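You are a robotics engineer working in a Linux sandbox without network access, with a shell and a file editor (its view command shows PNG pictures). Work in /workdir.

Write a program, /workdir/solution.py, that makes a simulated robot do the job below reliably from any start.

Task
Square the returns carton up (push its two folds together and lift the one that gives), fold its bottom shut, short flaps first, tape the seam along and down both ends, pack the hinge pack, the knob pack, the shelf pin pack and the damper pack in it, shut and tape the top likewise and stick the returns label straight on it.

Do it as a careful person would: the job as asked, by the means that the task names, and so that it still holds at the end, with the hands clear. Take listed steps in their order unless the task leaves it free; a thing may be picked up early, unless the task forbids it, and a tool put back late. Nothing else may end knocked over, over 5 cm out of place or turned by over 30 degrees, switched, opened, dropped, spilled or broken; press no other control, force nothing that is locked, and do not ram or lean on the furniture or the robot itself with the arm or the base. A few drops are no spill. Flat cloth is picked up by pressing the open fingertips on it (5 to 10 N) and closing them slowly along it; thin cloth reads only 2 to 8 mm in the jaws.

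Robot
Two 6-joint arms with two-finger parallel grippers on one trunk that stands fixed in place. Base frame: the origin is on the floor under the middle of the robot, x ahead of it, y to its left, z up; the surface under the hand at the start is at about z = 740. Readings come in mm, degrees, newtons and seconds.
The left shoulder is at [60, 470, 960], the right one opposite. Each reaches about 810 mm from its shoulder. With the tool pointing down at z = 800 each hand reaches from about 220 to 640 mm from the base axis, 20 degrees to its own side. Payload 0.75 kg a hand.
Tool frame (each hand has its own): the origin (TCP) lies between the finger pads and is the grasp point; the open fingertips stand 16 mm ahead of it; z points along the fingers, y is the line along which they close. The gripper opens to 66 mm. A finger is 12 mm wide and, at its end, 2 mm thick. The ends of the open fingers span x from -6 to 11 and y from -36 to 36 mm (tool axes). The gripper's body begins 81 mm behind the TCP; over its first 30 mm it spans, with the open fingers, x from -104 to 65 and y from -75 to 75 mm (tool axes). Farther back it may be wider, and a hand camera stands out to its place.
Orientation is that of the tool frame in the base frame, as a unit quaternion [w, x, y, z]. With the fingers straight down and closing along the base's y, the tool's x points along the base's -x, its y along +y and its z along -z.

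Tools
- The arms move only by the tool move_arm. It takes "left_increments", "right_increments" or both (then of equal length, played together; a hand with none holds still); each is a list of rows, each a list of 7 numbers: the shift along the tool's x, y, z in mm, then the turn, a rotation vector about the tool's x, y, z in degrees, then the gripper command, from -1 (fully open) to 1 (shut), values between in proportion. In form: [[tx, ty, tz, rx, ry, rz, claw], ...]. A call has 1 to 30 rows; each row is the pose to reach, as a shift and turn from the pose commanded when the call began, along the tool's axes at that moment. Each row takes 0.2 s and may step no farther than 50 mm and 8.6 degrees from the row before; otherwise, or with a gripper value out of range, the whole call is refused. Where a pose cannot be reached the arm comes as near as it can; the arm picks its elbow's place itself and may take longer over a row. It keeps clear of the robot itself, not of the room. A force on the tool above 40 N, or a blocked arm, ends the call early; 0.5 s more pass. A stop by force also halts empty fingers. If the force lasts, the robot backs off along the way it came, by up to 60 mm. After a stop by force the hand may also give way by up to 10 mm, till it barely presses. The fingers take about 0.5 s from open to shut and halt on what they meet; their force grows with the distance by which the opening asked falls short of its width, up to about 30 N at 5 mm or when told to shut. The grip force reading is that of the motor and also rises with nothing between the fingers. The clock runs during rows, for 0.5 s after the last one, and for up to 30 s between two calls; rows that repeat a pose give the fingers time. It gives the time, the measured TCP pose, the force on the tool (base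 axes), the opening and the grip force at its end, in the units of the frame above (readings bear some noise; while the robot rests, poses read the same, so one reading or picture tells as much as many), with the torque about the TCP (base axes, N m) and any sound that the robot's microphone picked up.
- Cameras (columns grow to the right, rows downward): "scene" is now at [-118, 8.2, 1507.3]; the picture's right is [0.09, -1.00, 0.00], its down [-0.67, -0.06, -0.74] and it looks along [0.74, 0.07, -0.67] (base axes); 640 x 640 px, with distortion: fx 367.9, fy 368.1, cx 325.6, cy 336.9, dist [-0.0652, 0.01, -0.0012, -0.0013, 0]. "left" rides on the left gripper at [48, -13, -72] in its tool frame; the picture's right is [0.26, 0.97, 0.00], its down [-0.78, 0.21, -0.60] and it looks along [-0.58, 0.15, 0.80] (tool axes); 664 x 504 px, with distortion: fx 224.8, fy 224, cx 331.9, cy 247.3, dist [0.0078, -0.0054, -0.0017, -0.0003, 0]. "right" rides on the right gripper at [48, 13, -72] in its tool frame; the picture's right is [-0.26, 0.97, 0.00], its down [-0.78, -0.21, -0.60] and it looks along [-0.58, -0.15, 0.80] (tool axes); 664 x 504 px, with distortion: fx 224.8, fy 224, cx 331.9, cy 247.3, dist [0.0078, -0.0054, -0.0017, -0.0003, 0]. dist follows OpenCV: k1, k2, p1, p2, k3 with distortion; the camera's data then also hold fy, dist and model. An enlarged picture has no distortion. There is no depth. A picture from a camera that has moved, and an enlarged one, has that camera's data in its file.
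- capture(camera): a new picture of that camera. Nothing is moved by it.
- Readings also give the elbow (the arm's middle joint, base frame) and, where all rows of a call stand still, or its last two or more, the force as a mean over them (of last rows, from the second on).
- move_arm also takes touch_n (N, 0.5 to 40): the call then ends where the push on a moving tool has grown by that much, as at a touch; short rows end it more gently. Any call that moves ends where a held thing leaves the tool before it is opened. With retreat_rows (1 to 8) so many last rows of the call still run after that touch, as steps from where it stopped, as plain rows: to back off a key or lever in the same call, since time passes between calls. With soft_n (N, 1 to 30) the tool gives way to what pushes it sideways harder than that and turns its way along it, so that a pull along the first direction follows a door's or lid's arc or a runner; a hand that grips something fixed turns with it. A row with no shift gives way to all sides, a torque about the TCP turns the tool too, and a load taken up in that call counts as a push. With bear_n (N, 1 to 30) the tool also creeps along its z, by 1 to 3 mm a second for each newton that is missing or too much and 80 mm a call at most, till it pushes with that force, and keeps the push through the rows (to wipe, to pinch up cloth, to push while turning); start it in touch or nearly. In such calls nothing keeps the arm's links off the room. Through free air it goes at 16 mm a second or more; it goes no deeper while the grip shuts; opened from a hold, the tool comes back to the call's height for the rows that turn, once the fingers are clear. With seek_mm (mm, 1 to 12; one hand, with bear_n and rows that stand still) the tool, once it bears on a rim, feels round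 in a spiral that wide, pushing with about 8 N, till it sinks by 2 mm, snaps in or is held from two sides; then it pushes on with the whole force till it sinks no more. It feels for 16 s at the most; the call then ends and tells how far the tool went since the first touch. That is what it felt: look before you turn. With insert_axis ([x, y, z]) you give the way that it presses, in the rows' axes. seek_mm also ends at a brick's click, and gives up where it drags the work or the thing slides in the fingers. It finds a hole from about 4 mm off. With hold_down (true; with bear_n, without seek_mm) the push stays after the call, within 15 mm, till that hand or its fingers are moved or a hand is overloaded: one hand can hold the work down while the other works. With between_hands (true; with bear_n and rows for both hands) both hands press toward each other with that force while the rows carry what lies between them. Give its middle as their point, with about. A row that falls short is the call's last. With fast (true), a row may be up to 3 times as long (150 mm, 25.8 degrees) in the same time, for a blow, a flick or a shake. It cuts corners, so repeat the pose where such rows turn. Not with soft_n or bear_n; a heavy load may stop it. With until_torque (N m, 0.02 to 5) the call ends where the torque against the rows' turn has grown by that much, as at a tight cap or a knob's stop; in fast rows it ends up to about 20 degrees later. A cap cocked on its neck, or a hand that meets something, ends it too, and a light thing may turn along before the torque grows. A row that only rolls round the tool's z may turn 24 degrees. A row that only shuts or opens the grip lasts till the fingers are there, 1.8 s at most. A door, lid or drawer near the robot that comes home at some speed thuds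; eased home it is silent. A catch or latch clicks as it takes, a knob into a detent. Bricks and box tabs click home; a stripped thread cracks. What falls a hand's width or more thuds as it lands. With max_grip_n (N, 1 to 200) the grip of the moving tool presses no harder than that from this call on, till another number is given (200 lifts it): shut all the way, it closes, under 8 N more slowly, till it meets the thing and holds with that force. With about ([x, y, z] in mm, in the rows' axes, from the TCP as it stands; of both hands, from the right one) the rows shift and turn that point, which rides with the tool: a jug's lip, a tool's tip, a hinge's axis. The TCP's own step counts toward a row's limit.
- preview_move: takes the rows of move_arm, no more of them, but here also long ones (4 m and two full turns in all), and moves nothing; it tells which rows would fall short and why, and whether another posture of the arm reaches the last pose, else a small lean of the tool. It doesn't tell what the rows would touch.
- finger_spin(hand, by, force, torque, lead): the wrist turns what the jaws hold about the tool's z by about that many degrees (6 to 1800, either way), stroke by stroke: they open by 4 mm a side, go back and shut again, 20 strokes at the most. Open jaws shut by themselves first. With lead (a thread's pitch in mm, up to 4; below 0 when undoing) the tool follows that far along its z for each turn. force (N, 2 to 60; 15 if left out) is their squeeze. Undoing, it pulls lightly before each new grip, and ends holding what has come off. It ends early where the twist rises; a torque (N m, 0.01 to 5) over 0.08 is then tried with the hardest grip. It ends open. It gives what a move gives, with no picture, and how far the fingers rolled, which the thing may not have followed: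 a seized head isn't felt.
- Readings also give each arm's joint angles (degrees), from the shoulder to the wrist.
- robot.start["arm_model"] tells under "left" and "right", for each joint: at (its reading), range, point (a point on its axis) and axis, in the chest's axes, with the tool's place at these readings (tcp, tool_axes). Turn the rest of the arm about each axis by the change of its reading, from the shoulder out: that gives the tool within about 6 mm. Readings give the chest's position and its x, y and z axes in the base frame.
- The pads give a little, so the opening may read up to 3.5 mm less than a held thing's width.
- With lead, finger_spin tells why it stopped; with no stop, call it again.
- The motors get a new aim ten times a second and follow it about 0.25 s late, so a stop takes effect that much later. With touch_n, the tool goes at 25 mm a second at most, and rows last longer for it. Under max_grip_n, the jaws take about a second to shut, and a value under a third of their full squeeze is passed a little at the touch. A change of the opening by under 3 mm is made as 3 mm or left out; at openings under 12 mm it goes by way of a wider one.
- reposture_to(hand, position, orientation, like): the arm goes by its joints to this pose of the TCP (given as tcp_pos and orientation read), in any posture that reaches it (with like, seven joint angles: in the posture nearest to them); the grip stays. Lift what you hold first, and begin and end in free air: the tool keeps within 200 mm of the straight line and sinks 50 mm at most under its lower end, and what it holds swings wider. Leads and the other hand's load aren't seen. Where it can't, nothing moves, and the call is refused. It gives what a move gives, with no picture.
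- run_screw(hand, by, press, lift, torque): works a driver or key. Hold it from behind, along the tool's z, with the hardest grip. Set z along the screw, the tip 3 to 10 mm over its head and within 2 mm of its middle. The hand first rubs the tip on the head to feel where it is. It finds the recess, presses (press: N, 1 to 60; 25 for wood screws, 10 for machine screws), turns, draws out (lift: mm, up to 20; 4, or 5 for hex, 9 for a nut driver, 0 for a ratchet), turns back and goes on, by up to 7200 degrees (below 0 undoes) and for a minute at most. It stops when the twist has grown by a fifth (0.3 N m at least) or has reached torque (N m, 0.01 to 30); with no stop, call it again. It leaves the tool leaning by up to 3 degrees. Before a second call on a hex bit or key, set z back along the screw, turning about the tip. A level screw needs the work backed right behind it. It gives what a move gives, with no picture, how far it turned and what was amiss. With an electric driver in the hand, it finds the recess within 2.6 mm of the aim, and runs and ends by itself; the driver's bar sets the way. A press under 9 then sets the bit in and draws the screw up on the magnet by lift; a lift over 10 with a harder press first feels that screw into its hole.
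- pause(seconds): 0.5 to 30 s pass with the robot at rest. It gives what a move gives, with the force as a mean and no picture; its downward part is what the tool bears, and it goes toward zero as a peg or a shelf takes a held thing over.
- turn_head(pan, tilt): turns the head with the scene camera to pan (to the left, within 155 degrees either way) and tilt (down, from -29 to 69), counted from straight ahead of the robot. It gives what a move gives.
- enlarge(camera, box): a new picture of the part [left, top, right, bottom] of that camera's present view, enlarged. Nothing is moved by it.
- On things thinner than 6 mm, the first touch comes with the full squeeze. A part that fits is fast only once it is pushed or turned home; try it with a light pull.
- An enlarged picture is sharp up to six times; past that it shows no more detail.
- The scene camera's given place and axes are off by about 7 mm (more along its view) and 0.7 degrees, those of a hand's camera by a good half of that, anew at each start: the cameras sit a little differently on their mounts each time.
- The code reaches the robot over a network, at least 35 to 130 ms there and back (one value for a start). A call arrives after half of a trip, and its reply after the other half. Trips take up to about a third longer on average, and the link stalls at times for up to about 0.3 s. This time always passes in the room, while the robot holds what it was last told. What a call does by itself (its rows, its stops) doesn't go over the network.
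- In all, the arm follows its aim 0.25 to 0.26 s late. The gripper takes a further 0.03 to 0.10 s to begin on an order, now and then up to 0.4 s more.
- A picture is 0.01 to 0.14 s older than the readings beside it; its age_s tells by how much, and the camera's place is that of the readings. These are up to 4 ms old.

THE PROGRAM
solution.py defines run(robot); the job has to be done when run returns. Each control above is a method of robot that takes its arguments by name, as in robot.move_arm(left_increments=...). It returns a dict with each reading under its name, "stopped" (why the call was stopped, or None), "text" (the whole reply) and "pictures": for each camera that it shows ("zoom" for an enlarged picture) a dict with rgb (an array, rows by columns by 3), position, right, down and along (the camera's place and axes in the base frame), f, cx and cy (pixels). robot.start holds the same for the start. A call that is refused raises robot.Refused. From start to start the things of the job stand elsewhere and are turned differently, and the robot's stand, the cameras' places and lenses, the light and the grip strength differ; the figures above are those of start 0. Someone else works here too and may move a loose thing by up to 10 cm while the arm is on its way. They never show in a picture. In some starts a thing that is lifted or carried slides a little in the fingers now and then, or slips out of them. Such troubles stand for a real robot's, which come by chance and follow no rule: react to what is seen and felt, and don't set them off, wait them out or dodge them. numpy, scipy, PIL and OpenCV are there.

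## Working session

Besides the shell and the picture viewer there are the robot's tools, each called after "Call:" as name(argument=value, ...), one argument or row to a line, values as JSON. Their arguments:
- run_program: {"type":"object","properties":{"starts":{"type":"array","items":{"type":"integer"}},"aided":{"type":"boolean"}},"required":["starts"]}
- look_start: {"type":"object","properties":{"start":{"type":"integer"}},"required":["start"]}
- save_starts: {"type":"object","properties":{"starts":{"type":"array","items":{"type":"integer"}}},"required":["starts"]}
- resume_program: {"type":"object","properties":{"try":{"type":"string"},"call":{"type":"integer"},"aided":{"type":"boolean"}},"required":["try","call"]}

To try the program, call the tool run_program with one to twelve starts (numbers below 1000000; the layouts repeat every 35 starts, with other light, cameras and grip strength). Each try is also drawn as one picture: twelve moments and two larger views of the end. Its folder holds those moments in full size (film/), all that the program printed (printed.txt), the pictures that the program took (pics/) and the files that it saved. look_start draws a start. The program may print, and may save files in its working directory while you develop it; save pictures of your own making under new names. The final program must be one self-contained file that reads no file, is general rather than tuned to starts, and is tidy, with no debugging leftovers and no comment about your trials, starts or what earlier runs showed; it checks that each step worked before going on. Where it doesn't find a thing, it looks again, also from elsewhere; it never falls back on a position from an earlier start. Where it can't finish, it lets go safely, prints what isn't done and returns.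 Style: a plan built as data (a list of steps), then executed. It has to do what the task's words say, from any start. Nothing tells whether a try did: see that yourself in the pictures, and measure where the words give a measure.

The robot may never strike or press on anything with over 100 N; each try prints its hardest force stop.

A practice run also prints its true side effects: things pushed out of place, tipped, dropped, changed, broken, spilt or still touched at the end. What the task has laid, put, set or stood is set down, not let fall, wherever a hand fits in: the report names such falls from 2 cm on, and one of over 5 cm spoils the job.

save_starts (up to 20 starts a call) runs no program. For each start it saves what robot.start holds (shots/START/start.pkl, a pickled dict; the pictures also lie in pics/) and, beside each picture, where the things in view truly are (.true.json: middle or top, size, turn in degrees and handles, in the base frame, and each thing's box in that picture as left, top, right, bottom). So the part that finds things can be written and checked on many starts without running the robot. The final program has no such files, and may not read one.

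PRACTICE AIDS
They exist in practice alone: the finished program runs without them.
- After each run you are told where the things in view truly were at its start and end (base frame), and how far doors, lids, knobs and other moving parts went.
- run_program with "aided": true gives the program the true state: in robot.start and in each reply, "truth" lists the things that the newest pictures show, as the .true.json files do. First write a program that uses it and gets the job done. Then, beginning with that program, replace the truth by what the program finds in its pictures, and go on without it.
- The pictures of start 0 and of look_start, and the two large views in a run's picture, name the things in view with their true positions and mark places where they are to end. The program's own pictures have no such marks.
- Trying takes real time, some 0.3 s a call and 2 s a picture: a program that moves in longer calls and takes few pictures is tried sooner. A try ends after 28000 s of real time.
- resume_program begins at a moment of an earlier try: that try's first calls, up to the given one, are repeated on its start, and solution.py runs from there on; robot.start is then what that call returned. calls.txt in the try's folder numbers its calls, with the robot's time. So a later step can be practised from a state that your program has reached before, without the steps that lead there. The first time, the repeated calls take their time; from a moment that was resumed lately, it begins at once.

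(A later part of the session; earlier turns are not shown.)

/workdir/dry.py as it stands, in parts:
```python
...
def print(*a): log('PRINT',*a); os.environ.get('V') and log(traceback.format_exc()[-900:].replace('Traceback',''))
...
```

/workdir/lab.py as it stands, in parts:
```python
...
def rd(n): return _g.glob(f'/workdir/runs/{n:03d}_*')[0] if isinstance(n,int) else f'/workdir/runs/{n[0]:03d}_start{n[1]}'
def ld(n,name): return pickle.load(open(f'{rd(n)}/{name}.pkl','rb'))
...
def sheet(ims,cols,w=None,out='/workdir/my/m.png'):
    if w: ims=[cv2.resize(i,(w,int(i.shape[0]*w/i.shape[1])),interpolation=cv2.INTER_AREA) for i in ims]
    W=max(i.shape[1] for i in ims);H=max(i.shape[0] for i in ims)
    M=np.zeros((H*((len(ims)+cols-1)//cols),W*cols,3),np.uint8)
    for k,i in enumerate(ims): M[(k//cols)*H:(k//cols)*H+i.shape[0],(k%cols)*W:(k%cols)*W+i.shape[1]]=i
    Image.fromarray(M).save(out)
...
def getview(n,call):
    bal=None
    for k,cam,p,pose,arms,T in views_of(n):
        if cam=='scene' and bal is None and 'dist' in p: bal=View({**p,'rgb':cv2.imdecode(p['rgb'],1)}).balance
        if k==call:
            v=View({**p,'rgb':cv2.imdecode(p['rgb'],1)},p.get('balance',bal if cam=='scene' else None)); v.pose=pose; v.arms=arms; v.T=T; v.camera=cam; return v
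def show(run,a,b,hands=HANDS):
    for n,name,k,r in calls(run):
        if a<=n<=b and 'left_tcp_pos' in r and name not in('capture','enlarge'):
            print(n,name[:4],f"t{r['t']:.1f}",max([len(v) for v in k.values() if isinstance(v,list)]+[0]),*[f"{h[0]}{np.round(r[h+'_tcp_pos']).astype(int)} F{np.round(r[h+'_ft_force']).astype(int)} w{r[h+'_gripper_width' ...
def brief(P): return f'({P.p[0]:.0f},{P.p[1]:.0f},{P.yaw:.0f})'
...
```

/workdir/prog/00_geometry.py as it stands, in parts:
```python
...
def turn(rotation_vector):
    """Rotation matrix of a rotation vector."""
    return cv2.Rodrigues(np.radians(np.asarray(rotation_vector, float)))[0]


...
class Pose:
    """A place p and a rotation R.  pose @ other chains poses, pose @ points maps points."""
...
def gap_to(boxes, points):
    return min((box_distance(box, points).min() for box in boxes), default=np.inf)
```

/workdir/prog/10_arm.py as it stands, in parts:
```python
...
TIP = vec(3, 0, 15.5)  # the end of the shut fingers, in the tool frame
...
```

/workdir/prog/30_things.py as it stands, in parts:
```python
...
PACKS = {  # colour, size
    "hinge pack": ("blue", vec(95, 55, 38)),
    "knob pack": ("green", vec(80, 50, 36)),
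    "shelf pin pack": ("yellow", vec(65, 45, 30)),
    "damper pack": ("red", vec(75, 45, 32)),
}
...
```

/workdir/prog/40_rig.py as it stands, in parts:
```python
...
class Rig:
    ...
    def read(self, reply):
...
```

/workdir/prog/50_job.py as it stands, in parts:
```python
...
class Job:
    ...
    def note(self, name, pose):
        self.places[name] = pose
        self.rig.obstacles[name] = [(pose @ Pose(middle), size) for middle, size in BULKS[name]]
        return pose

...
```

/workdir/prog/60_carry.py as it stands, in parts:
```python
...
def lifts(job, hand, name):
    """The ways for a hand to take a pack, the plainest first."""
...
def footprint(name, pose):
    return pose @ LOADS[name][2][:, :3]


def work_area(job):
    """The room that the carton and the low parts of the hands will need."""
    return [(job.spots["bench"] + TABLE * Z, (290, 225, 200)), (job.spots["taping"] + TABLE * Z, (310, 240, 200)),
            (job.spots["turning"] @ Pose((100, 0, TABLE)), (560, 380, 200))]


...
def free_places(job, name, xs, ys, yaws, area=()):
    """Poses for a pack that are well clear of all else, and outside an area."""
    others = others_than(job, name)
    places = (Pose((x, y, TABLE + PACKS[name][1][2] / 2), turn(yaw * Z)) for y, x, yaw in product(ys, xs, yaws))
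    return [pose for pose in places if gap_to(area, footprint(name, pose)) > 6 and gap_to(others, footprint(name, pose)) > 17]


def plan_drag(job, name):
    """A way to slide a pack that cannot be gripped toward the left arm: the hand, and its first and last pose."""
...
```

```bash
cd /workdir && cat dev/harness.py dev/p.py lab.py rep.py dry.py; ls dev; ls runs | tail -15
```

```text
# ======================================================= development harness
import base64, builtins, json, os, pickle, sys, time, traceback, types, zlib
from PIL import Image
np.set_printoptions(precision=1, suppress=True, linewidth=220)
_mod = types.ModuleType('sol'); sys.modules['sol'] = _mod
for _n, _c in list(globals().items()):
    if isinstance(_c, type) and _c.__module__ == Pose.__module__ and _n != 'Pose':
        _c.__module__ = 'sol'; setattr(_mod, _n, _c)
Pose.__module__ = 'sol'; _mod.Pose = Pose
Rig.__getstate__ = lambda s: {k: v for k, v in s.__dict__.items() if k != 'robot'}
View.__getstate__ = lambda s: {**{k: v for k, v in s.__dict__.items() if k in ('told', 'pose', 'lens', 'distortion', 'balance')}, 'value': np.zeros((len(s.value), 0))}
Rig.heard = ''
def log(*a):
    with open('log.txt', 'a') as f: builtins.print(*a, file=f)
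class Spy:
    def __init__(s, robot, n=0):
        s.robot, s.n, s.start, s.Refused, s.t = robot, n, robot.start, robot.Refused, robot.start.get('t', 0)
        s.truth = {t['name']: t for t in robot.start.get('truth', [])}; s.picture = None; s.keep = False
    def __getattr__(s, name):
        def call(**k):
            s.n += 1
            try: r = getattr(s.robot, name)(**k)
            except s.robot.Refused as e:
                log(f'#{s.n} REFUSED {name}: {str(e)[:200]}'); raise
            s.t = r.get('t', s.t)
            if 'truth' in r: s.truth = {**s.truth, **{t['name']: t for t in r['truth']}}; s.fresh = [t['name'] for t in r['truth']]
            extra = [l for l in r['text'].split('\n') if l.strip() and not l.startswith(('t:', 'left_', 'right_', 'chest', 'head pan', 'right joints', 'left joints', 'stops so far'))]
            if extra and name not in ('capture', 'enlarge', 'turn_head'): log(f'#{s.n} {name}:', *[e[:200] for e in extra])
            for p in (r.get('pictures') or {}).values(): s.picture = p
            with open('calls.pkl', 'ab') as f: pickle.dump((s.n, name, k, {a: b for a, b in r.items() if a != 'pictures' or s.keep}), f)
            return r
        return call
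def true_carton(T):
    """pose (z toward the carton's top) and corner angle"""
    g = lambda n: T.get('returns carton' + n)
    pts = {}
    for w, d in (('front', (0, -1)), ('back', (0, 1)), ('left', (-1, 0)), ('right', (1, 0))):
        for e, u in (('top', 1), ('bottom', -1)):
            if g(f' {w} {e} flap'): pts[(d[0] * 121.8, d[1] * 86.8, u * (50.5 if d[1] else 46.9))] = g(f' {w} {e} flap')['pivot']
        t = g('' if w == 'front' else f' {w} wall')
        if t: pts[(d[0] * 121.8, d[1] * 86.8, 0)] = t['centre']
    if len(pts) < 4: return None
    A = np.array(list(pts)) * (-1, 1, 1); B = np.array(list(pts.values()), float)
    R = Rotation.align_vectors(B - B.mean(0), A - A.mean(0))[0].as_matrix()
    return Pose(B.mean(0) - R @ A.mean(0), R)
def tr(*names):
    T = SPY.truth
    log('    T', *[f"{''.join(w[:2] if w in('back',) else w[0] for w in k.split()[2:4])}={t['now']:.0f}" for k, t in sorted(T.items(), key=lambda kv: kv[0].split()[::-1]) if 'now' in t and abs(t['now']) > 2.5 and k in SPY.fresh and 'right wall' not in k and 'back wall' not in k],
        *[f"| {k.split()[-2][:3]}{k.split()[-1][:3]} {np.array(t['centre']).astype(int)} y{t['yaw']:.0f} t{t['tilt']:.0f}" for k, t in T.items() if k in ('returns carton',) + names])
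def st(note='', hands=HANDS):
    out = []
    for h in ([hands] if isinstance(hands, str) else hands):
        a = RIG.arms[h]
        out.append(f"{h[0]} {a.pose.p.round().astype(int)} e{(a.pose.p - a.target.p)} q{np.round(a.joints - a.goal, 1)} F{np.round(RIG.readings[h + '_ft_force']).astype(int)} w{RIG.width(h)}")
    log(f'#{SPY.n} t{SPY.t:.0f} {note}:', ' ; '.join(out))
def pic(name, at=None, span=500, camera='scene'):
    if at is not None and RIG.overview is None: RIG.look()
    v = RIG.look(camera, None if at is None else np.array(at, float), span)
    Image.fromarray(v.rgb).save(name + '.png'); pickle.dump((SPY.picture, v.pose, RIG.arms, SPY.truth), open(name + '.pkl', 'wb'))
    return v
def mark(name):
    os.makedirs('marks', exist_ok=True); pickle.dump((SPY.n, JOB), open(f'mark_{name}.pkl', 'wb')); log(f'== mark {name} #{SPY.n} t{SPY.t:.0f}')
_leg = Rig.leg
def _checked_leg(arm, state, waypoint):
    way = _leg(arm, state, waypoint); c, r = arm.balls(way[:, :6], None, NOTHING)
    for name, boxes in RIG.obstacles.items():
        g = min([(box_distance(b, c) - r).min() for b in boxes], default=99)
        if g < (-7 if name == 'table' else 2) and name != 'carton' and name not in JOB.packed and not (name in LOOKS and norm((JOB.places[name] @ BULKS[name][-2 if name == 'tape gun' else 0][0]) - c[:, 0]).min() < (95 if name == 'label' else 70) and (name not in PACKS or arm.opening > 55 or arm.opening == 22)): log(f'    !! #{SPY.n + 1} {arm.name} near {name}: {g:.0f}'); os.environ.get('B') and log('ball', [np.unravel_index((box_distance(b, c) - r).argmin(), c.shape[:2])[1] for b in boxes], [(box_distance(b, c) - r).min().round() for b in boxes], arm.pose_at(way[-1, :6]).p)
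    if strain(arm, way[-1, :6]) > 10: log(f'    !! #{SPY.n + 1} {arm.name} strain {strain(arm, way[-1, :6]):.1f}')
    return way
Rig.leg = staticmethod(_checked_leg)
_move = Rig.move
def _checked_move(s, *a, **k):
    out = _move(s, *a, **k); (c, r), (d, e) = *[a.balls(a.goal, None, NOTHING if a.load and not a.load[0] else None) for a in (s.left, s.right)],
    g = (norm(c[0][:, None] - d[0]) - r[:, None] - e).min()
    if g < 5: log(f'    !! #{SPY.n} arms {g:.0f} apart'); os.environ.get('B') and log(np.unravel_index((norm(c[0][:, None] - d[0]) - r[:, None] - e).argmin(), (len(r), len(e))), s.left.target.p, s.right.target.p)
    return out
Rig.move = _checked_move
KNOWN = {'left': [.45, .4, -.35, -3.0, .45, -1.5, 0, -2, 1.7, .2, 0, -.45], 'right': [.4, -.35, .3, -1.9, 1.6, -1.3, 5.5, 1, -1.7, -.2, -.1, .4]}
def run(robot):
    global SPY, JOB, RIG
    if STATE:
        n, JOB = pickle.loads(zlib.decompress(base64.b64decode(STATE))); SPY = Spy(robot, n); JOB.rig.robot = SPY; JOB.rig.read(robot.start)
    else:
        SPY = Spy(robot); JOB = Job(SPY)
    RIG = JOB.rig
    try: experiment(JOB, RIG)
    except Exception:
        log(traceback.format_exc()[-1500:])
        try: pic('fail'); tr()
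        except Exception: pass
def strain(arm, q):
    places, ax, links = arm.chain(q)
    t = sum(w * np.cross(ax[1], places[k] + links[k] @ p - places[1])[2] for k, p, w in LINK_WEIGHTS) / 1000
    return -t + (arm.torques(q, -arm.load[0] * Z, arm.load[1])[1] if arm.load else 0)
def carton_truth(T, near=-60):
    P = true_carton(T)
    if P is None: return None
    a = T['returns carton left wall']['now'] if 'returns carton left wall' in T else T.get('returns carton right wall', {'now': 180 - T.get('returns carton back wall', {'now': 90})['now']})['now']
    if abs(P.R[2, 2]) < .5 or P.p[2] < 780:
        b = T.get('returns carton back wall'); c = T.get('returns carton'); l = T.get('returns carton left wall')
        if c: e = turn(c['yaw'] * Z) @ X; p = np.array(c['centre']) + 85 * cos(a) * e
        elif b and l: e = unit((np.array(b['centre']) - l['centre']) * (1, 1, 0)); p = np.array(b['centre']) - 85 * cos(a) * e
        else: return None
        return Carton(Pose(p, axes(-np.cross(Z, e), x=e)), a)
    g = lambda w, e: T.get(f'returns carton {w} {e} flap', {})
    zs = {e: np.mean([g(w, e)['pivot'][2] for w in ('front', 'back', 'left', 'right') if g(w, e)] or [P.p[2]]) for e in ('top', 'bottom')}
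    end = max(zs, key=zs.get); Q = Pose(P.p, turn((wrap(P.yaw - near, 180) + near) * Z)); fl = np.zeros(4)
    mid = lambda w: np.mean([np.array(q) for q in [g(w, 'top').get('pivot'), g(w, 'bottom').get('pivot'), T.get('returns carton' + ('' if w == 'front' else f' {w} wall'), {}).get('centre')] if q is not None] or [np.full(3, np.nan)], 0)
    d, f = mid('right') - mid('left'), mid('back') - mid('front'); corner = a if end == 'bottom' else 180 - a
    if np.isfinite(d).all(): Q = Pose((mid('right') + mid('left')) / 2, turn((wrap(angle_of(*d[:2]) - near, 180) + near) * Z))
    elif np.isfinite(f).all(): Q = Pose((mid('back') + mid('front')) / 2, turn((wrap(angle_of(*f[:2]) - corner - near, 180) + near) * Z))
    for w in ('front', 'back', 'left', 'right'):
        if g(w, end): fl[int(round(angle_of(*(Q.inverse @ g(w, end)['pivot'])[:2]) / 90) + 1) % 4] = g(w, end)['now']
    out = Carton(Q, corner, fl, 0 if P.p[2] > 830 else 90); out.tilt = np.degrees(np.arccos(min(1, abs(P.R[2, 2])))); out.z = P.p[2]
    return out
def print(*a): log('PRINT', *a); builtins.print(*a)
def fresh(): return {k: SPY.truth[k] for k in getattr(SPY, 'fresh', [])}
def true_place(name, T):
    k = {'tape gun': 'red tape gun', 'label': 'returns label'}.get(name, name)
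    if k not in T: return None
    P = Pose(T[k]['centre'], turn((T[k]['yaw'] + 90 * (name == 'label')) * Z))
    return P @ Pose((141.5, -50, 0)) if name == 'tape gun' else P
def brief(P): return f'({P.p[0]:.0f},{P.p[1]:.0f},{P.yaw:.0f})'
def delta(A, B): return f'err({A.p[0] - B.p[0]:.1f},{A.p[1] - B.p[1]:.1f},{wrap(A.yaw - B.yaw, 180):.1f})'
def ints(a): return ','.join(f'{x:.0f}' for x in a)
if 'DRY' not in globals():
    _look = Rig.look
    def look(s, camera='scene', at=None, span=500):
        v = _look(s, camera, at, span); v.n = SPY.n
        ok, png = cv2.imencode('.png', v.rgb)
        with open('views.pkl', 'ab') as f: pickle.dump((SPY.n, camera, {**SPY.picture, 'rgb': png, 'balance': v.balance}, v.pose, {h: (a.joints, a.pose) for h, a in s.arms.items()}, fresh()), f)
        return v
    Rig.look = look
    _find = Job.find
    def find(s, name, *views):
        P = _find(s, name, *views); Q = true_place(name, SPY.truth)
        if s.rig.left.camera: log(f'  #{SPY.n} {name} {brief(P)}', Q and delta(P, Q) + '?' * (true_place(name, fresh()) is None))
        return P
    Job.find = find
    _see = Job.see_carton
    def see(s, *g, **k):
        n0 = SPY.n; g = g or (s.carton,)
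        with open('sees.pkl', 'ab') as f: pickle.dump((n0, g, k.get('hands', ())), f)
        C = _see(s, *g, **k); Q = carton_truth(fresh(), C.pose.yaw) if fresh() else None
        if s.rig.left.camera: log(f'  #{SPY.n} carton {brief(C.pose)} c{C.corner:.0f} [{ints(C.upper)}]', Q and f'{delta(C.pose, Q.pose)} c{Q.corner:.0f} [{ints(Q.upper)}]' + (f' TILT {Q.tilt:.0f}' if getattr(Q, 'tilt', 0) > 2 else ''))
        return C
    Job.see_carton = see
    _cal = calibrate
    def calibrate(job, *a):
        t = time.process_time(); _cal(job, *a); log(f'  cal {time.process_time() - t:.0f}s head', job.rig.head_error, *[f'\n   {h} {a.error} {a.camera.p}' for h, a in job.rig.arms.items()])
    _feel = feel_level
    def feel_level(rig, hand, pose):
        h = _feel(rig, hand, pose); log(f'  #{SPY.n} feel {hand} {h:.1f}'); return h
    _gun = see_gun_in_hand
    def see_gun_in_hand(job):
        _gun(job); h = job.held['right'][1]; d = gun_hold(48).inverse @ h; g = SPY.truth.get('red tape gun'); G = job.rig.right.pose @ h.inverse
        log(f'  #{SPY.n} hold', d.p, turn_of(d.R), 'w', job.rig.width('right'), *(('err', G @ vec(-141.5, 50, 0) - g['centre'], G @ vec(-235, 32, 0) - g['handles'][0]) if g else ()))
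    _lab = see_label
    def see_label(job, near):
        P = _lab(job, near); Q = true_place('label', fresh()); log(f'  #{SPY.n} label', P and delta(P, near), 'true', P and Q and delta(P, Q)); return P
    _chk = Job.check_carton
    def chk(s):
        try: _chk(s)
        finally: a = s.rig.last_view.agreement(s.carton.shape, 'brown'); a < .86 and log(f'  #{SPY.n} agree {a:.2f}')
    Job.check_carton = chk
    _mv = Rig.move
    def mv(s, *a, **k):
        h0 = len(s.heard); _mv(s, *a, **k); g = SPY.truth.get('red tape gun')
        if g and sys._getframe(1).f_code.co_name in ('stroke', 'run_gun') and s.right.effort.any() and 'right' in k:
            pose, hold = JOB.carton.pose, JOB.held['right'][1]; CT = carton_truth(SPY.truth if true_carton(fresh()) is None else fresh(), pose.yaw).pose; P = s.right.pose; G = pose.inverse @ P @ hold.inverse
            c, h = CT.inverse @ g['centre'] - G @ vec(-141.5, 50, 0), CT.inverse @ g['handles'][0] - G @ vec(-235, 32, 0)
            F, M = np.array(s.readings['right_ft_force']), np.array(s.readings['right_ft_torque'])
            f1 = (np.cross(P.p - s.right.shoulder, F) / 1000 + M)[2] / (np.cross((P @ hold.inverse).p - s.right.shoulder, pose.R[:, 0])[2] / 1000)
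            log(f"    ~{SPY.n} read {ints(G.p)} true {ints(G.p + c + 1.5 * (c - h))} t{g['tilt']} Fz{F[2]:.0f} F1 {f1:.1f} w{s.width('right')} {s.heard[h0:]}")
    Rig.move = mv
def experiment(job, rig):
    for i, step in enumerate(PLAN):
        if getattr(job, 'step', 0) <= i < UNTIL:
            log(f'-{i} {step[0]} #{SPY.n} t{SPY.t:.0f}')
            pickle.dump((SPY.n, JOB), open(f'mark_{i}.pkl', 'wb'))
            if not carry_out(job, *step): log('GAVE UP'); return
            job.step = i + 1
    pickle.dump((SPY.n, JOB), open(f'mark_{job.step}.pkl', 'wb')); log(f'END #{SPY.n} t{SPY.t:.0f}')
import glob as _g
for _f in sorted(_g.glob('/workdir/prog/*.py'))+['/workdir/dev/harness.py']: exec(compile(open(_f).read(),_f,'exec'))
log=print
def rd(n): return _g.glob(f'/workdir/runs/{n:03d}_*')[0] if isinstance(n,int) else f'/workdir/runs/{n[0]:03d}_start{n[1]}'
def ld(n,name): return pickle.load(open(f'{rd(n)}/{name}.pkl','rb'))
def calls(n):
    out=[]
    with open(rd(n)+'/calls.pkl','rb') as f:
        while True:
            try: out.append(pickle.load(f))
            except EOFError: return out
def ldview(n,name):
    p,pose,arms,T=ld(n,name); v=View(p); v.pose=pose; return v,arms,T
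def sheet(ims,cols,w=None,out='/workdir/my/m.png'):
    if w: ims=[cv2.resize(i,(w,int(i.shape[0]*w/i.shape[1])),interpolation=cv2.INTER_AREA) for i in ims]
    W=max(i.shape[1] for i in ims);H=max(i.shape[0] for i in ims)
    M=np.zeros((H*((len(ims)+cols-1)//cols),W*cols,3),np.uint8)
    for k,i in enumerate(ims): M[(k//cols)*H:(k//cols)*H+i.shape[0],(k%cols)*W:(k%cols)*W+i.shape[1]]=i
    Image.fromarray(M).save(out)
def sketch(im,view,shape,col=(0,255,0)):
    for solid in shape:
        cv2.polylines(im,[cv2.convexHull(np.round(np.clip(view.pixels(solid),-5000,5000)*8).astype(np.int32))],True,col,1,cv2.LINE_AA,3)
    return im
def truth_of(n):
    T={}
    for f in _g.glob(f'/workdir/shots/{n}/pics/*.true.json'):
        d=json.load(open(f)); d=d if isinstance(d,list) else d.get('things',d)
        for t in d: T[t['name']]=t
    return T
def layout_of(n):
    """true poses of the things of layout n (None where the aid doesn't list them)"""
    T=truth_of(n%35); L={}
    P=lambda k,a=0: Pose(T[k]['centre'],turn((T[k]['yaw']+a)*Z))
    b=T['returns carton back wall']; l=T['returns carton left wall']
    e=unit((np.array(b['centre'])-l['centre'])*(1,1,0)); mid=np.array(b['centre'])-85*e
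    L['carton']=Pose((mid[0],mid[1],746.6),axes(-np.cross(Z,e),x=e))
    for k in PACKS: L[k]=P(k) if k in T else None
    L['label']=P('returns label',90) if 'returns label' in T else (P('label feeder',90)@Pose((-26,0,38)) if 'label feeder' in T else None)
    L['tape gun']=P('red tape gun')@Pose((141.5,-50,0)) if 'red tape gun' in T else None
    return L
def views_of(n):
    out=[]
    with open(rd(n)+'/views.pkl','rb') as f:
        while True:
            try: k,cam,p,pose,arms,T=pickle.load(f)
            except EOFError: return out
            out.append((k,cam,p,pose,arms,T))
def getview(n,call):
    bal=None
    for k,cam,p,pose,arms,T in views_of(n):
        if cam=='scene' and bal is None and 'dist' in p: bal=View({**p,'rgb':cv2.imdecode(p['rgb'],1)}).balance
        if k==call:
            v=View({**p,'rgb':cv2.imdecode(p['rgb'],1)},p.get('balance',bal if cam=='scene' else None)); v.pose=pose; v.arms=arms; v.T=T; v.camera=cam; return v
def show(run,a,b,hands=HANDS):
    for n,name,k,r in calls(run):
        if a<=n<=b and 'left_tcp_pos' in r and name not in('capture','enlarge'):
            print(n,name[:4],f"t{r['t']:.1f}",max([len(v) for v in k.values() if isinstance(v,list)]+[0]),*[f"{h[0]}{np.round(r[h+'_tcp_pos']).astype(int)} F{np.round(r[h+'_ft_force']).astype(int)} w{r[h+'_gripper_width']} g{r[h+'_grip_force']}" for h in ([hands] if isinstance(hands,str) else hands)],(r['stopped'] or '')[:70],r.get('heard',''))
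def brief(P): return f'({P.p[0]:.0f},{P.p[1]:.0f},{P.yaw:.0f})'
def ints(a): return ','.join(f'{x:.0f}' for x in a)
import sys,glob,re
for d in sorted(glob.glob(f'/workdir/runs/{int(sys.argv[1]):03d}_*'),key=lambda d:int(d.split('start')[1])):
    step='';out=[]
    for l in open(d+'/log.txt').read().split('\n'):
        if l.startswith('-'): step=l.split()[0]
        if l.startswith(('PRINT','GAVE','END','Traceback')) or 'REFUSED' in l or 'agree' in l or 'Error' in l or ('move_arm' in l and not re.search(r'heard: (rip|snap|, )*$',l)): out.append(step+' '+l.replace('PRINT ','').strip()[:130])
    s=int(d.split('start')[1]); print(f'== {s} (L{s%35})',*out,sep='\n   ' if len(out)>1 else ' ')
"""kinematic dry run of the plan with faked sight; usage: dry.py start..."""
import os,sys,json,glob,pickle,shutil,subprocess,re
if len(sys.argv)!=2 or sys.argv[1]=='all':
    from concurrent.futures import ThreadPoolExecutor as T
    for out in T(2).map(lambda n:subprocess.run([sys.executable,__file__,str(n)],capture_output=True,text=True,env={**os.environ,'OMP_NUM_THREADS':'1'}),range(35) if sys.argv[1]=='all' else sys.argv[1:]): print((out.stdout+out.stderr[-600:]).strip())
    sys.exit()
N=int(sys.argv[1]); D=f'/tmp/dry{N}'; shutil.rmtree(D,ignore_errors=True); os.makedirs(D); os.chdir(D)
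DRY=True; STATE=None; UNTIL=int(os.environ.get('U',99))
exec(open('/workdir/lab.py').read().replace('log=print\n',''))
exec(compile(open('/workdir/dev/p.py').read(),'/workdir/dev/p.py','exec'))
def print(*a): log('PRINT',*a); os.environ.get('V') and log(traceback.format_exc()[-900:].replace('Traceback',''))
ATTEMPTS=1
S0=pickle.load(open(f'/workdir/shots/{N}/start.pkl','rb')); L0=layout_of(N); V0=View(S0['pictures']['scene'])
L0['tape gun']=L0['tape gun'] or find_on_table(V0,**LOOKS['tape gun'])
class Fake:
    class Refused(Exception): pass
    def __init__(s):
        s.A={h:Arm(h) for h in HANDS}; s.t=0
        s.q={h:np.delete(S0[h+'_joint angles'],2) for h in HANDS}; s.w={h:66 for h in HANDS}; s.start=s.reply()
    def reply(s,**k):
        r=dict(t=s.t,stopped=None,text='',**k)
        for h in HANDS:
            q=s.q[h]+s.A[h].lag(s.q[h],np.zeros(6)) if 'RIG' not in globals() else RIG.arms[h].goal
            P=s.A[h].nominal(q); w=s.w[h]
            if 'JOB' in globals():
                for n,Q in JOB.places.items():
                    if n!='label' and (JOB.held.get(h,[0])[0]==n or norm(Q@(vec(-182,31,0) if n=='tape gun' else 10*Z)-RIG.arms[h].target.p)<27): w=max(w,22 if n=='tape gun' else PACKS[n][1][1])
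            r.update({h+'_tcp_pos':P.p,h+'_orientation':np.roll(Rotation.from_matrix(P.R).as_quat(),1),h+'_joint angles':np.insert(q,2,0),h+'_gripper_width':round(w),h+'_ft_force':[0,0,0],h+'_ft_torque':[0,0,0],h+'_grip_force':0})
        return r
    def go(s,h,P,near):
        Q=s.A[h].nominal_postures(P); assert Q,('out of reach',h,P.p)
        q=min(Q,key=lambda q:abs(q-near).sum())
        if abs(q[4])<5 and abs(s.q[h][4])>=5 and np.any(RIG.arms[h].effort): log(f'    !! #{SPY.n} {h} singular')
        s.q[h]=q
    def reposture_to(s,hand,position,orientation,like):
        s.go(hand,Pose(position,Rotation.from_quat(np.roll(orientation,-1)).as_matrix()),np.delete(like,2)); s.t+=1; return s.reply()
    def move_arm(s,**k):
        for h in HANDS:
            P=s.A[h].nominal(s.q[h]); last=P; rows=k.get(h+'_increments',[]); assert len(rows)<=30
            for row in rows:
                n=P.nudged(row[:6]); assert norm(n.p-last.p)<50 and norm(turn_of(last.R.T@n.R))<8.6,'row too long'; last=n
                s.go(h,n,s.q[h]); s.w[h]=(1-row[6])*33
            if rows: T=.2*len(rows)+.7
        s.t+=T; return s.reply()
    def pause(s,**k): s.t+=k.get('seconds',1); return s.reply()
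    turn_head=pause
class FakeView:
    def shows(s,c,p): return np.ones(len(p),bool)
    def silhouette(s,shape): return np.ones((50,50),bool)
    def agreement(s,*a): return 1
    def mask(s,c): return np.ones((50,50))
def _look(s,*a,**k): s.last_view=FakeView(); return s.last_view
Rig.look=_look
Job.find=lambda s,name,*v,**k: s.note(name,s.places.get(name) or L0[name])
def _see(s,*g,**k):
    if s.carton is None: return s.note_carton(Carton(L0['carton'],FLAT))
    f=sys._getframe(1)
    if f.f_code.co_name=='draw_near' and 'left' in f.f_locals: g=[s.carton.but(pose=Pose(f.f_locals['goal'].p,(f.f_locals['goal'] if TWO else s.carton.pose).R))]
    C=s.note_carton((g or [s.carton])[0]); pts=np.vstack([p@(np.array([(x,0,z) for x in np.linspace(-.5,.5,9) for z in (-.5,0,.5)])*z) for p,z in C.plates])
    for n,b in s.rig.obstacles.items():
        if n not in ('table','carton') and n not in s.packed and getattr(s,'step',0)>2 and gap_to(b,pts)<10: log(f'    !! #0 carton near {n}: {gap_to(b,pts):.0f}')
    return C
Job.see_carton=_see
_lf=leaflet_in
leaflet_in=lambda v:[(Pose((min(L0['tape gun'].p[0]+165,800)+105,-300,TABLE+150)),(200,760,300))]
def calibrate(job,*a):
    r=np.random.default_rng(N+int(os.environ.get('S',0)))
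    for arm in job.rig.arms.values(): arm.error=r.normal(size=12)*vec(.5,.5,.5,2.5,1.5,1.5,3,3,2,.2,.2,.4)
feel_level=lambda rig,hand,pose:(rig.move(**{hand:pose}),0)[1]
see_gun_in_hand=lambda job: job.note_held('right','tape gun',gun_hold(48))
see_label=lambda job,near: near
_sw=swing_over
def swing_over(job,hands,poses,force):
    loc=job.carton.pose.inverse@np.vstack([p@(np.array([(x,0,z) for x in np.linspace(-.5,.5,9) for z in (-.5,0,.5)])*z) for p,z in job.carton.plates])
    pts=np.vstack([(P+15*Z)@loc for P in poses])
    for n,b in job.rig.obstacles.items():
        if n not in ('table','carton') and gap_to(b,pts)<10: log(f'    !! #0 swing near {n}: {gap_to(b,pts):.0f}')
    _sw(job,hands,poses,force)
_carry=carry
def carry(job,lift,*a): log('CARRY',lift.hand,lift.name,lift.hold.p,a[-2].p); _carry(job,lift,*a)
_drag=drag
def drag(rig,*a,**k): globals()['TWO']=len(k)>1; log('DRAG',*[(h,w[0].p,w[1].p) for h,w in k.items()]); _drag(rig,*a,**k)
import signal
def _alarm(*a): raise Trouble('slow')
signal.signal(signal.SIGALRM,_alarm); signal.alarm(40)
run(Fake())
L=open('log.txt').read()
if os.environ.get('V'): builtins.print(L)
else:
    W={}; step=0
    for l in L.split('Traceback')[0].split('\n'):
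        if l.startswith('-'): step=l[1:].split()[0]
        if '!!' in l:
            t=re.sub(r'\s*!! #\d+ ','',l); key=(step,re.sub(r'-?[\d.]+','',t)); v=[float(x) for x in re.findall(r'-?[\d.]+',t)]
            W[key]=(max if 'strain' in t else min)(W.get(key,v),v)
    builtins.print(N,'c%d'%L.count('CARRY')+'d%d'%L.count('DRAG'),*[f"{s}:{k.replace(' near','').replace(' pack','').replace(':','').replace('left','L').replace('right','R').strip()}{v[0] if v else ''};" for (s,k),v in W.items()],*[l for l in L.split('\n') if l.startswith(('PRINT','END'))],L[len(L.split('Traceback')[0]):].strip().split('\n')[-1][-200:])
c0.py
f1.py
f2.py
f3.py
f4.py
f5.py
f6.py
f7.py
g1.py
g2.py
g3.py
harness.py
k1.py
k2.py
l1.py
l2.py
p.py
s1.py
s2.py
s3.py
t0.py
t1.py
t2.py
t3.py
t4.py
t5.py
t6.py
t7.py
u1.py
058_start9
059_start9
060_start9
061_start1
061_start10
061_start11
061_start12
061_start14
061_start19
061_start2
061_start3
061_start5
061_start6
061_start7
061_start8
```

```bash
cd /workdir && python3 rep.py 61; cat runs/061_start6/log.txt | cut -c1-200 | head -80
```

```text
== 1 (L1)
   -22 #421 move_arm: heard: thud stopped in row 23 (right hand): the held thing left the tool; the commanded pose is now the measured on
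   -22 tape the top: a move ended early (stopped in row 23 (right hand): the held thing left the tool; the commanded pose is now the meas
   -24 END #531 t1154
== 2 (L2)
   -18 #355 move_arm: stopped in row 10 (left hand): the held thing left the tool; the commanded pose is now the measured one
   -18 fold the far long flap of the top over them: a move ended early (stopped in row 10 (left hand): the held thing left the tool; the 
   -18 #382 agree 0.66
   -18 fold the far long flap of the top over them: the carton has been moved
   -18 fold the far long flap of the top over them: the left hand cannot work at [285.  41. 879.]
   -18 fold the far long flap of the top over them: the left hand cannot work at [283.  40. 879.]
   -18 GAVE UP
== 3 (L3) -24 END #502 t1138
== 5 (L5)
   -13 #318 move_arm: stopped in row 5 (left hand): the held thing left the tool; the commanded pose is now the measured one
   -13 pack the hinge pack: a move ended early (stopped in row 5 (left hand): the held thing left the tool; the commanded pose is now the
   -13 #337 move_arm: stopped in row 5 (left hand): the held thing left the tool; the commanded pose is now the measured one
   -13 pack the hinge pack: a move ended early (stopped in row 5 (left hand): the held thing left the tool; the commanded pose is now the
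   -13 #357 move_arm: stopped in row 6 (left hand): the held thing left the tool; the commanded pose is now the measured one
   -13 pack the hinge pack: a move ended early (stopped in row 6 (left hand): the held thing left the tool; the commanded pose is now the
   -22 tape the top: the right hand cannot work at [ 587. -718.  763.]
   -24 END #622 t1335
== 6 (L6)
   -1 make room for the carton: the shelf pin pack has been moved
   -1 make room for the carton: packs still lie in the way
   -1 make room for the carton: packs still lie in the way
   -1 make room for the carton: packs still lie in the way
   -1 GAVE UP
== 7 (L7)
   -2 draw the flat carton within reach: the flat carton does not come along
   -2 draw the flat carton within reach: the flat carton does not come along
   -2 draw the flat carton within reach: the flat carton does not come along
   -2 draw the flat carton within reach: the flat carton does not come along
   -2 GAVE UP
== 8 (L8)
   -1 make room for the carton: the hinge pack has been moved
   -15 #292 move_arm: stopped in row 5 (left hand): the force on the tool passed its limit at 40 N (the readings are from after the stop)
   -15 pack the shelf pin pack: a move ended early (stopped in row 5 (left hand): the force on the tool passed its limit at 40 N (the rea
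   -16 pack the damper pack: the damper pack is not to be seen in the carton
   -16 pack the damper pack: there is no way to move the damper pack aside
   -16 pack the damper pack: there is no way to move the damper pack aside
   -16 pack the damper pack: there is no way to move the damper pack aside
   -16 GAVE UP
== 10 (L10)
   -5 fold the short flaps of the bottom in: a short flap still stands up
   -5 fold the short flaps of the bottom in: a short flap still stands up
   -5 fold the short flaps of the bottom in: a short flap still stands up
   -17 #418 move_arm: stopped in row 11 (left hand): the arm was blocked (hand on something outside); the commanded pose is now the measu
   -17 fold the short flaps of the top in: a move ended early (stopped in row 11 (left hand): the arm was blocked (hand on something outs
   -17 #437 move_arm: stopped in row 10 (left hand): the arm was blocked (hand on something outside); the commanded pose is now the measu
   -17 fold the short flaps of the top in: a move ended early (stopped in row 10 (left hand): the arm was blocked (hand on something outs
   -17 #457 move_arm: stopped in row 9 (left hand): the arm was blocked (hand on something outside); the commanded pose is now the measur
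   -17 fold the short flaps of the top in: a move ended early (stopped in row 9 (left hand): the arm was blocked (hand on something outsi
   -17 #476 move_arm: stopped in row 9 (left hand): the arm was blocked (hand on something outside); the commanded pose is now the measur
   -17 fold the short flaps of the top in: a move ended early (stopped in row 9 (left hand): the arm was blocked (hand on something outsi
   -17 GAVE UP
== 11 (L11) -24 END #517 t1166
== 12 (L12) -24 END #477 t1066
== 14 (L14) -24 END #455 t1032
== 19 (L19)
   -15 #285 move_arm: left hand out of reach, approached as far as the arm can: row 4 (row 4: the arm would meet the robot's body; short 
   -15 pack the shelf pin pack: a move ended early (left hand out of reach, approached as far as the arm can)
   -15 #301 move_arm: left hand out of reach, approached as far as the arm can: row 3 (row 3: the arm would meet the robot's body; short 
   -15 pack the shelf pin pack: a move ended early (left hand out of reach, approached as far as the arm can)
   -15 #317 move_arm: left hand out of reach, approached as far as the arm can: row 3 (row 3: the arm would meet the robot's body; short 
   -15 pack the shelf pin pack: a move ended early (left hand out of reach, approached as far as the arm can)
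   -15 #333 move_arm: left hand out of reach, approached as far as the arm can: row 3 (row 3: the arm would meet the robot's body; short 
   -15 pack the shelf pin pack: a move ended early (left hand out of reach, approached as far as the arm can)
   -15 GAVE UP
-0 look the table over #0 t0
  #40 carton (419,-200,-86) c3 [2,0,1,0] err(2.0,-5.2,0.1) c2 [0,0,0,0]
  #40 hinge pack (352,116,22) err(4.1,-4.4,-0.1)
  #40 knob pack (335,361,66) err(5.2,-2.4,-0.7)
  #40 shelf pin pack (451,103,101) err(4.2,-5.2,-0.3)
  #40 damper pack (386,257,88) err(5.4,-3.7,-0.5)
  #40 tape gun (623,-558,10) err(0.9,-7.3,-0.4)
  #40 label (559,199,-11) err(5.8,-4.9,0.2)
  cal 12s head [ 6.6  2.7 -2.4 -0.  -0.   0.1] 
   left [-1.   0.6 -0.1  5.1 -0.3 -0.6  3.1  2.3  2.5 -0.3 -0.4  0.5] [ 49.4 -15.7 -73.7] 
   right [ 0.3  0.4 -0.3 -3.   0.5 -1.2 -1.3  0.3  1.3 -0.3 -0.4  0.1] [ 44.2  13.5 -69.3]
-1 make room for the carton #40 t87
  #42 hinge pack (350,117,22) err(2.5,-2.7,-0.3)
  #51 hinge pack (460,304,-90) err(4.2,-3.8,-0.5)
  #54 shelf pin pack (447,152,98) err(3.2,-9.6,-0.5)
PRINT make room for the carton: the shelf pin pack has been moved
  #58 shelf pin pack (448,166,98) err(4.5,-5.1,-0.0)
  #59 damper pack (386,257,89) err(5.3,-3.7,-0.5)
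  #60 hinge pack (462,304,90) err(6.2,-3.6,0.2)
  #61 tape gun (623,-558,10) err(0.8,-7.2,-0.2)
  #62 knob pack (335,361,66) err(5.1,-2.5,-0.5)
  #63 carton (419,-200,-86) c3 [2,1,1,0] err(1.8,-5.3,0.1) c2 [0,0,0,0]
  #67 feel left 3.3
  #70 shelf pin pack (450,166,98) err(6.0,-5.1,-0.0)
  #73 feel left 3.6
  #76 shelf pin pack (450,166,98) err(5.6,-3.7,-0.4)
  #79 feel left 3.4
  #82 shelf pin pack (451,165,98) err(6.7,-4.5,-0.1)
  #85 feel left 3.5
  #88 shelf pin pack (451,165,98) err(7.3,-4.8,0.1)
  #91 feel left 3.4
  #94 shelf pin pack (451,165,98) err(5.9,-4.6,-0.1)
  #97 feel left 3.5
  #100 shelf pin pack (452,165,98) err(6.6,-4.9,-0.1)
  #103 feel left 3.3
  #106 shelf pin pack (452,164,98) err(7.2,-5.5,-0.1)
  #109 feel left 3.5
  #112 shelf pin pack (452,165,98) err(6.5,-4.3,-0.3)
  #115 feel left 3.4
  #118 shelf pin pack (452,164,98) err(6.5,-4.7,-0.5)
  #121 feel left 3.2
  #124 shelf pin pack (453,164,98) err(7.4,-5.5,-0.1)
  #127 feel left 3.3
  #130 shelf pin pack (453,163,98) err(6.1,-5.8,-0.3)
  #133 feel left 3.5
  #136 shelf pin pack (453,163,98) err(6.4,-5.9,-0.4)
  #139 feel left 3.1
  #142 shelf pin pack (453,163,98) err(6.3,-4.9,-0.3)
  #145 feel left 3.6
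  #148 shelf pin pack (454,162,98) err(7.0,-6.0,-0.4)
  #151 feel left 3.4
  #154 shelf pin pack (454,163,98) err(5.8,-5.1,-0.3)
  #157 feel left 3.5
  #160 shelf pin pack (454,163,98) err(6.5,-5.2,-0.3)
PRINT make room for the carton: packs still lie in the way
  #164 shelf pin pack (453,163,98) err(4.6,-5.0,-0.2)
  #165 damper pack (386,257,88) err(5.3,-3.7,-0.6)
  #166 hinge pack (462,304,90) err(6.1,-3.6,0.0)
  #167 tape gun (623,-558,10) err(0.8,-7.2,-0.2)
  #168 knob pack (335,361,66) err(5.0,-2.5,-0.5)
  #169 carton (419,-200,-86) c3 [2,1,1,0] err(1.7,-5.4,0.1) c2 [0,0,0,0]
  #173 feel left 3.6
  #176 shelf pin pack (454,163,98) err(6.4,-5.5,-0.3)
  #179 feel left 3.3
  #182 shelf pin pack (455,162,98) err(6.8,-4.9,-0.2)
  #185 feel left 3.4
  #188 shelf pin pack (454,163,98) err(6.4,-4.4,-0.3)
  #191 feel left 3.6
  #194 shelf pin pack (455,162,98) err(6.2,-5.4,0.0)
  #197 feel left 3.5
  #200 shelf pin pack (455,162,98) err(5.8,-4.9,-0.2)
  #203 feel left 3.1
  #206 shelf pin pack (456,161,98) err(6.5,-5.6,-0.8)
  #209 feel left 3.5
  #212 shelf pin pack (456,161,98) err(7.0,-6.0,-0.9)
  #215 feel left 3.6
  #218 shelf pin pack (456,161,98) err(6.8,-5.1,-1.0)
  #221 feel left 3.3
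  #224 shelf pin pack (456,161,98) err(5.8,-4.8,-1.0)
  #227 feel left 3.7
```

```bash
cd /workdir && cat > a1.py <<'E'
exec(open('lab.py').read())
R=(61,6)
show(R,64,76,'left')
ims=[getview(R,c).rgb for c in (58,70,76)]
import glob
print(sorted(glob.glob(rd(R)+'/*'))[:30])
sheet(ims,3,500)
n,job=ld(R,'mark_1'); JOB=job;RIG=job.rig
job.note('hinge pack',Pose((462,304,759),turn(90*Z))); job.parked.add('hinge pack')
job.note('shelf pin pack',Pose((448,166,755),turn(98*Z)))
print({k:brief(v) for k,v in job.spots.items()})
for name in PACKS:
    print(name,gap_to(work_area(job),footprint(name,job.places[name])),[ (l.hold.p.round()) for l in lifts(job,'left',name)][:5], len(free_places(job,name,range(295,520,15),range(305,140,-15),(-90,-45,0),work_area(job))))
h,a,b=plan_drag(job,'shelf pin pack'); print(h,a@TIP,b@TIP,a.R)
E
python3 a1.py
```

```text
64 move t142.7 3 l[ 369  470 1121] F[ 0  1 -1] w62.9 g0.1  
65 move t147.8 20 l[430 155 834] F[ 1 -1  2] w20.7 g0.1  
66 move t149.2 4 l[427 156 794] F[-3  2  4] w20.7 g0.1  
67 move t150.7 4 l[430 152 786] F[-2  2  8] w20.7 g0.1  
68 move t152.9 8 l[356 155 778] F[ 3 -3 -5] w20.7 g0.0  
69 move t154.7 6 l[369 155 843] F[ 3 -3 -5] w20.7 g0.1  
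71 move t157.4 4 l[430 159 830] F[-3  3  1] w20.7 g0.0  
72 move t158.8 4 l[429 156 791] F[-3  3  3] w20.7 g0.0  
73 move t160.2 4 l[432 154 786] F[-2  2  8] w20.7 g0.1  
74 move t162.5 8 l[358 156 777] F[ 2 -3 -5] w20.7 g0.1  
75 move t164.3 6 l[370 156 844] F[ 3 -2 -4] w20.7 g0.1  
['/workdir/runs/061_start6/calls.pkl', '/workdir/runs/061_start6/calls.txt', '/workdir/runs/061_start6/film', '/workdir/runs/061_start6/film.png', '/workdir/runs/061_start6/log.txt', '/workdir/runs/061_start6/mark_0.pkl', '/workdir/runs/061_start6/mark_1.pkl', '/workdir/runs/061_start6/pics', '/workdir/runs/061_start6/printed.txt', '/workdir/runs/061_start6/sees.pkl', '/workdir/runs/061_start6/solution.py', '/workdir/runs/061_start6/views.pkl']
{'bench': '(385,-32,-90)', 'turning': '(385,-110,-90)', 'taping': '(400,-138,-36)'}
hinge pack 144.0 [array([ 3.,  0., 12.]), array([-3.,  0., 12.]), array([ 3.,  0., 12.]), array([-3.,  0., 12.]), array([ 3.,  0., 13.])] 46
knob pack 201.39022194530128 [array([ 3.,  0., 11.]), array([-3.,  0., 11.]), array([ 3.,  0., 11.]), array([-3.,  0., 11.]), array([ 3.,  0., 12.])] 60
shelf pin pack 18.184892994297485 [] 102
damper pack 106.72670443794686 [array([-13.,   0.,   9.]), array([-7.,  0., 10.]), array([-13.,   0.,   9.]), array([-17.,   0.,   9.]), array([-23.,   0.,   9.])] 131
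left [452. 166. 773.] [392. 166. 773.] [[-0.5  0.6  0.6]
 [ 0.4  0.8 -0.5]
 [-0.8  0.  -0.6]]
```

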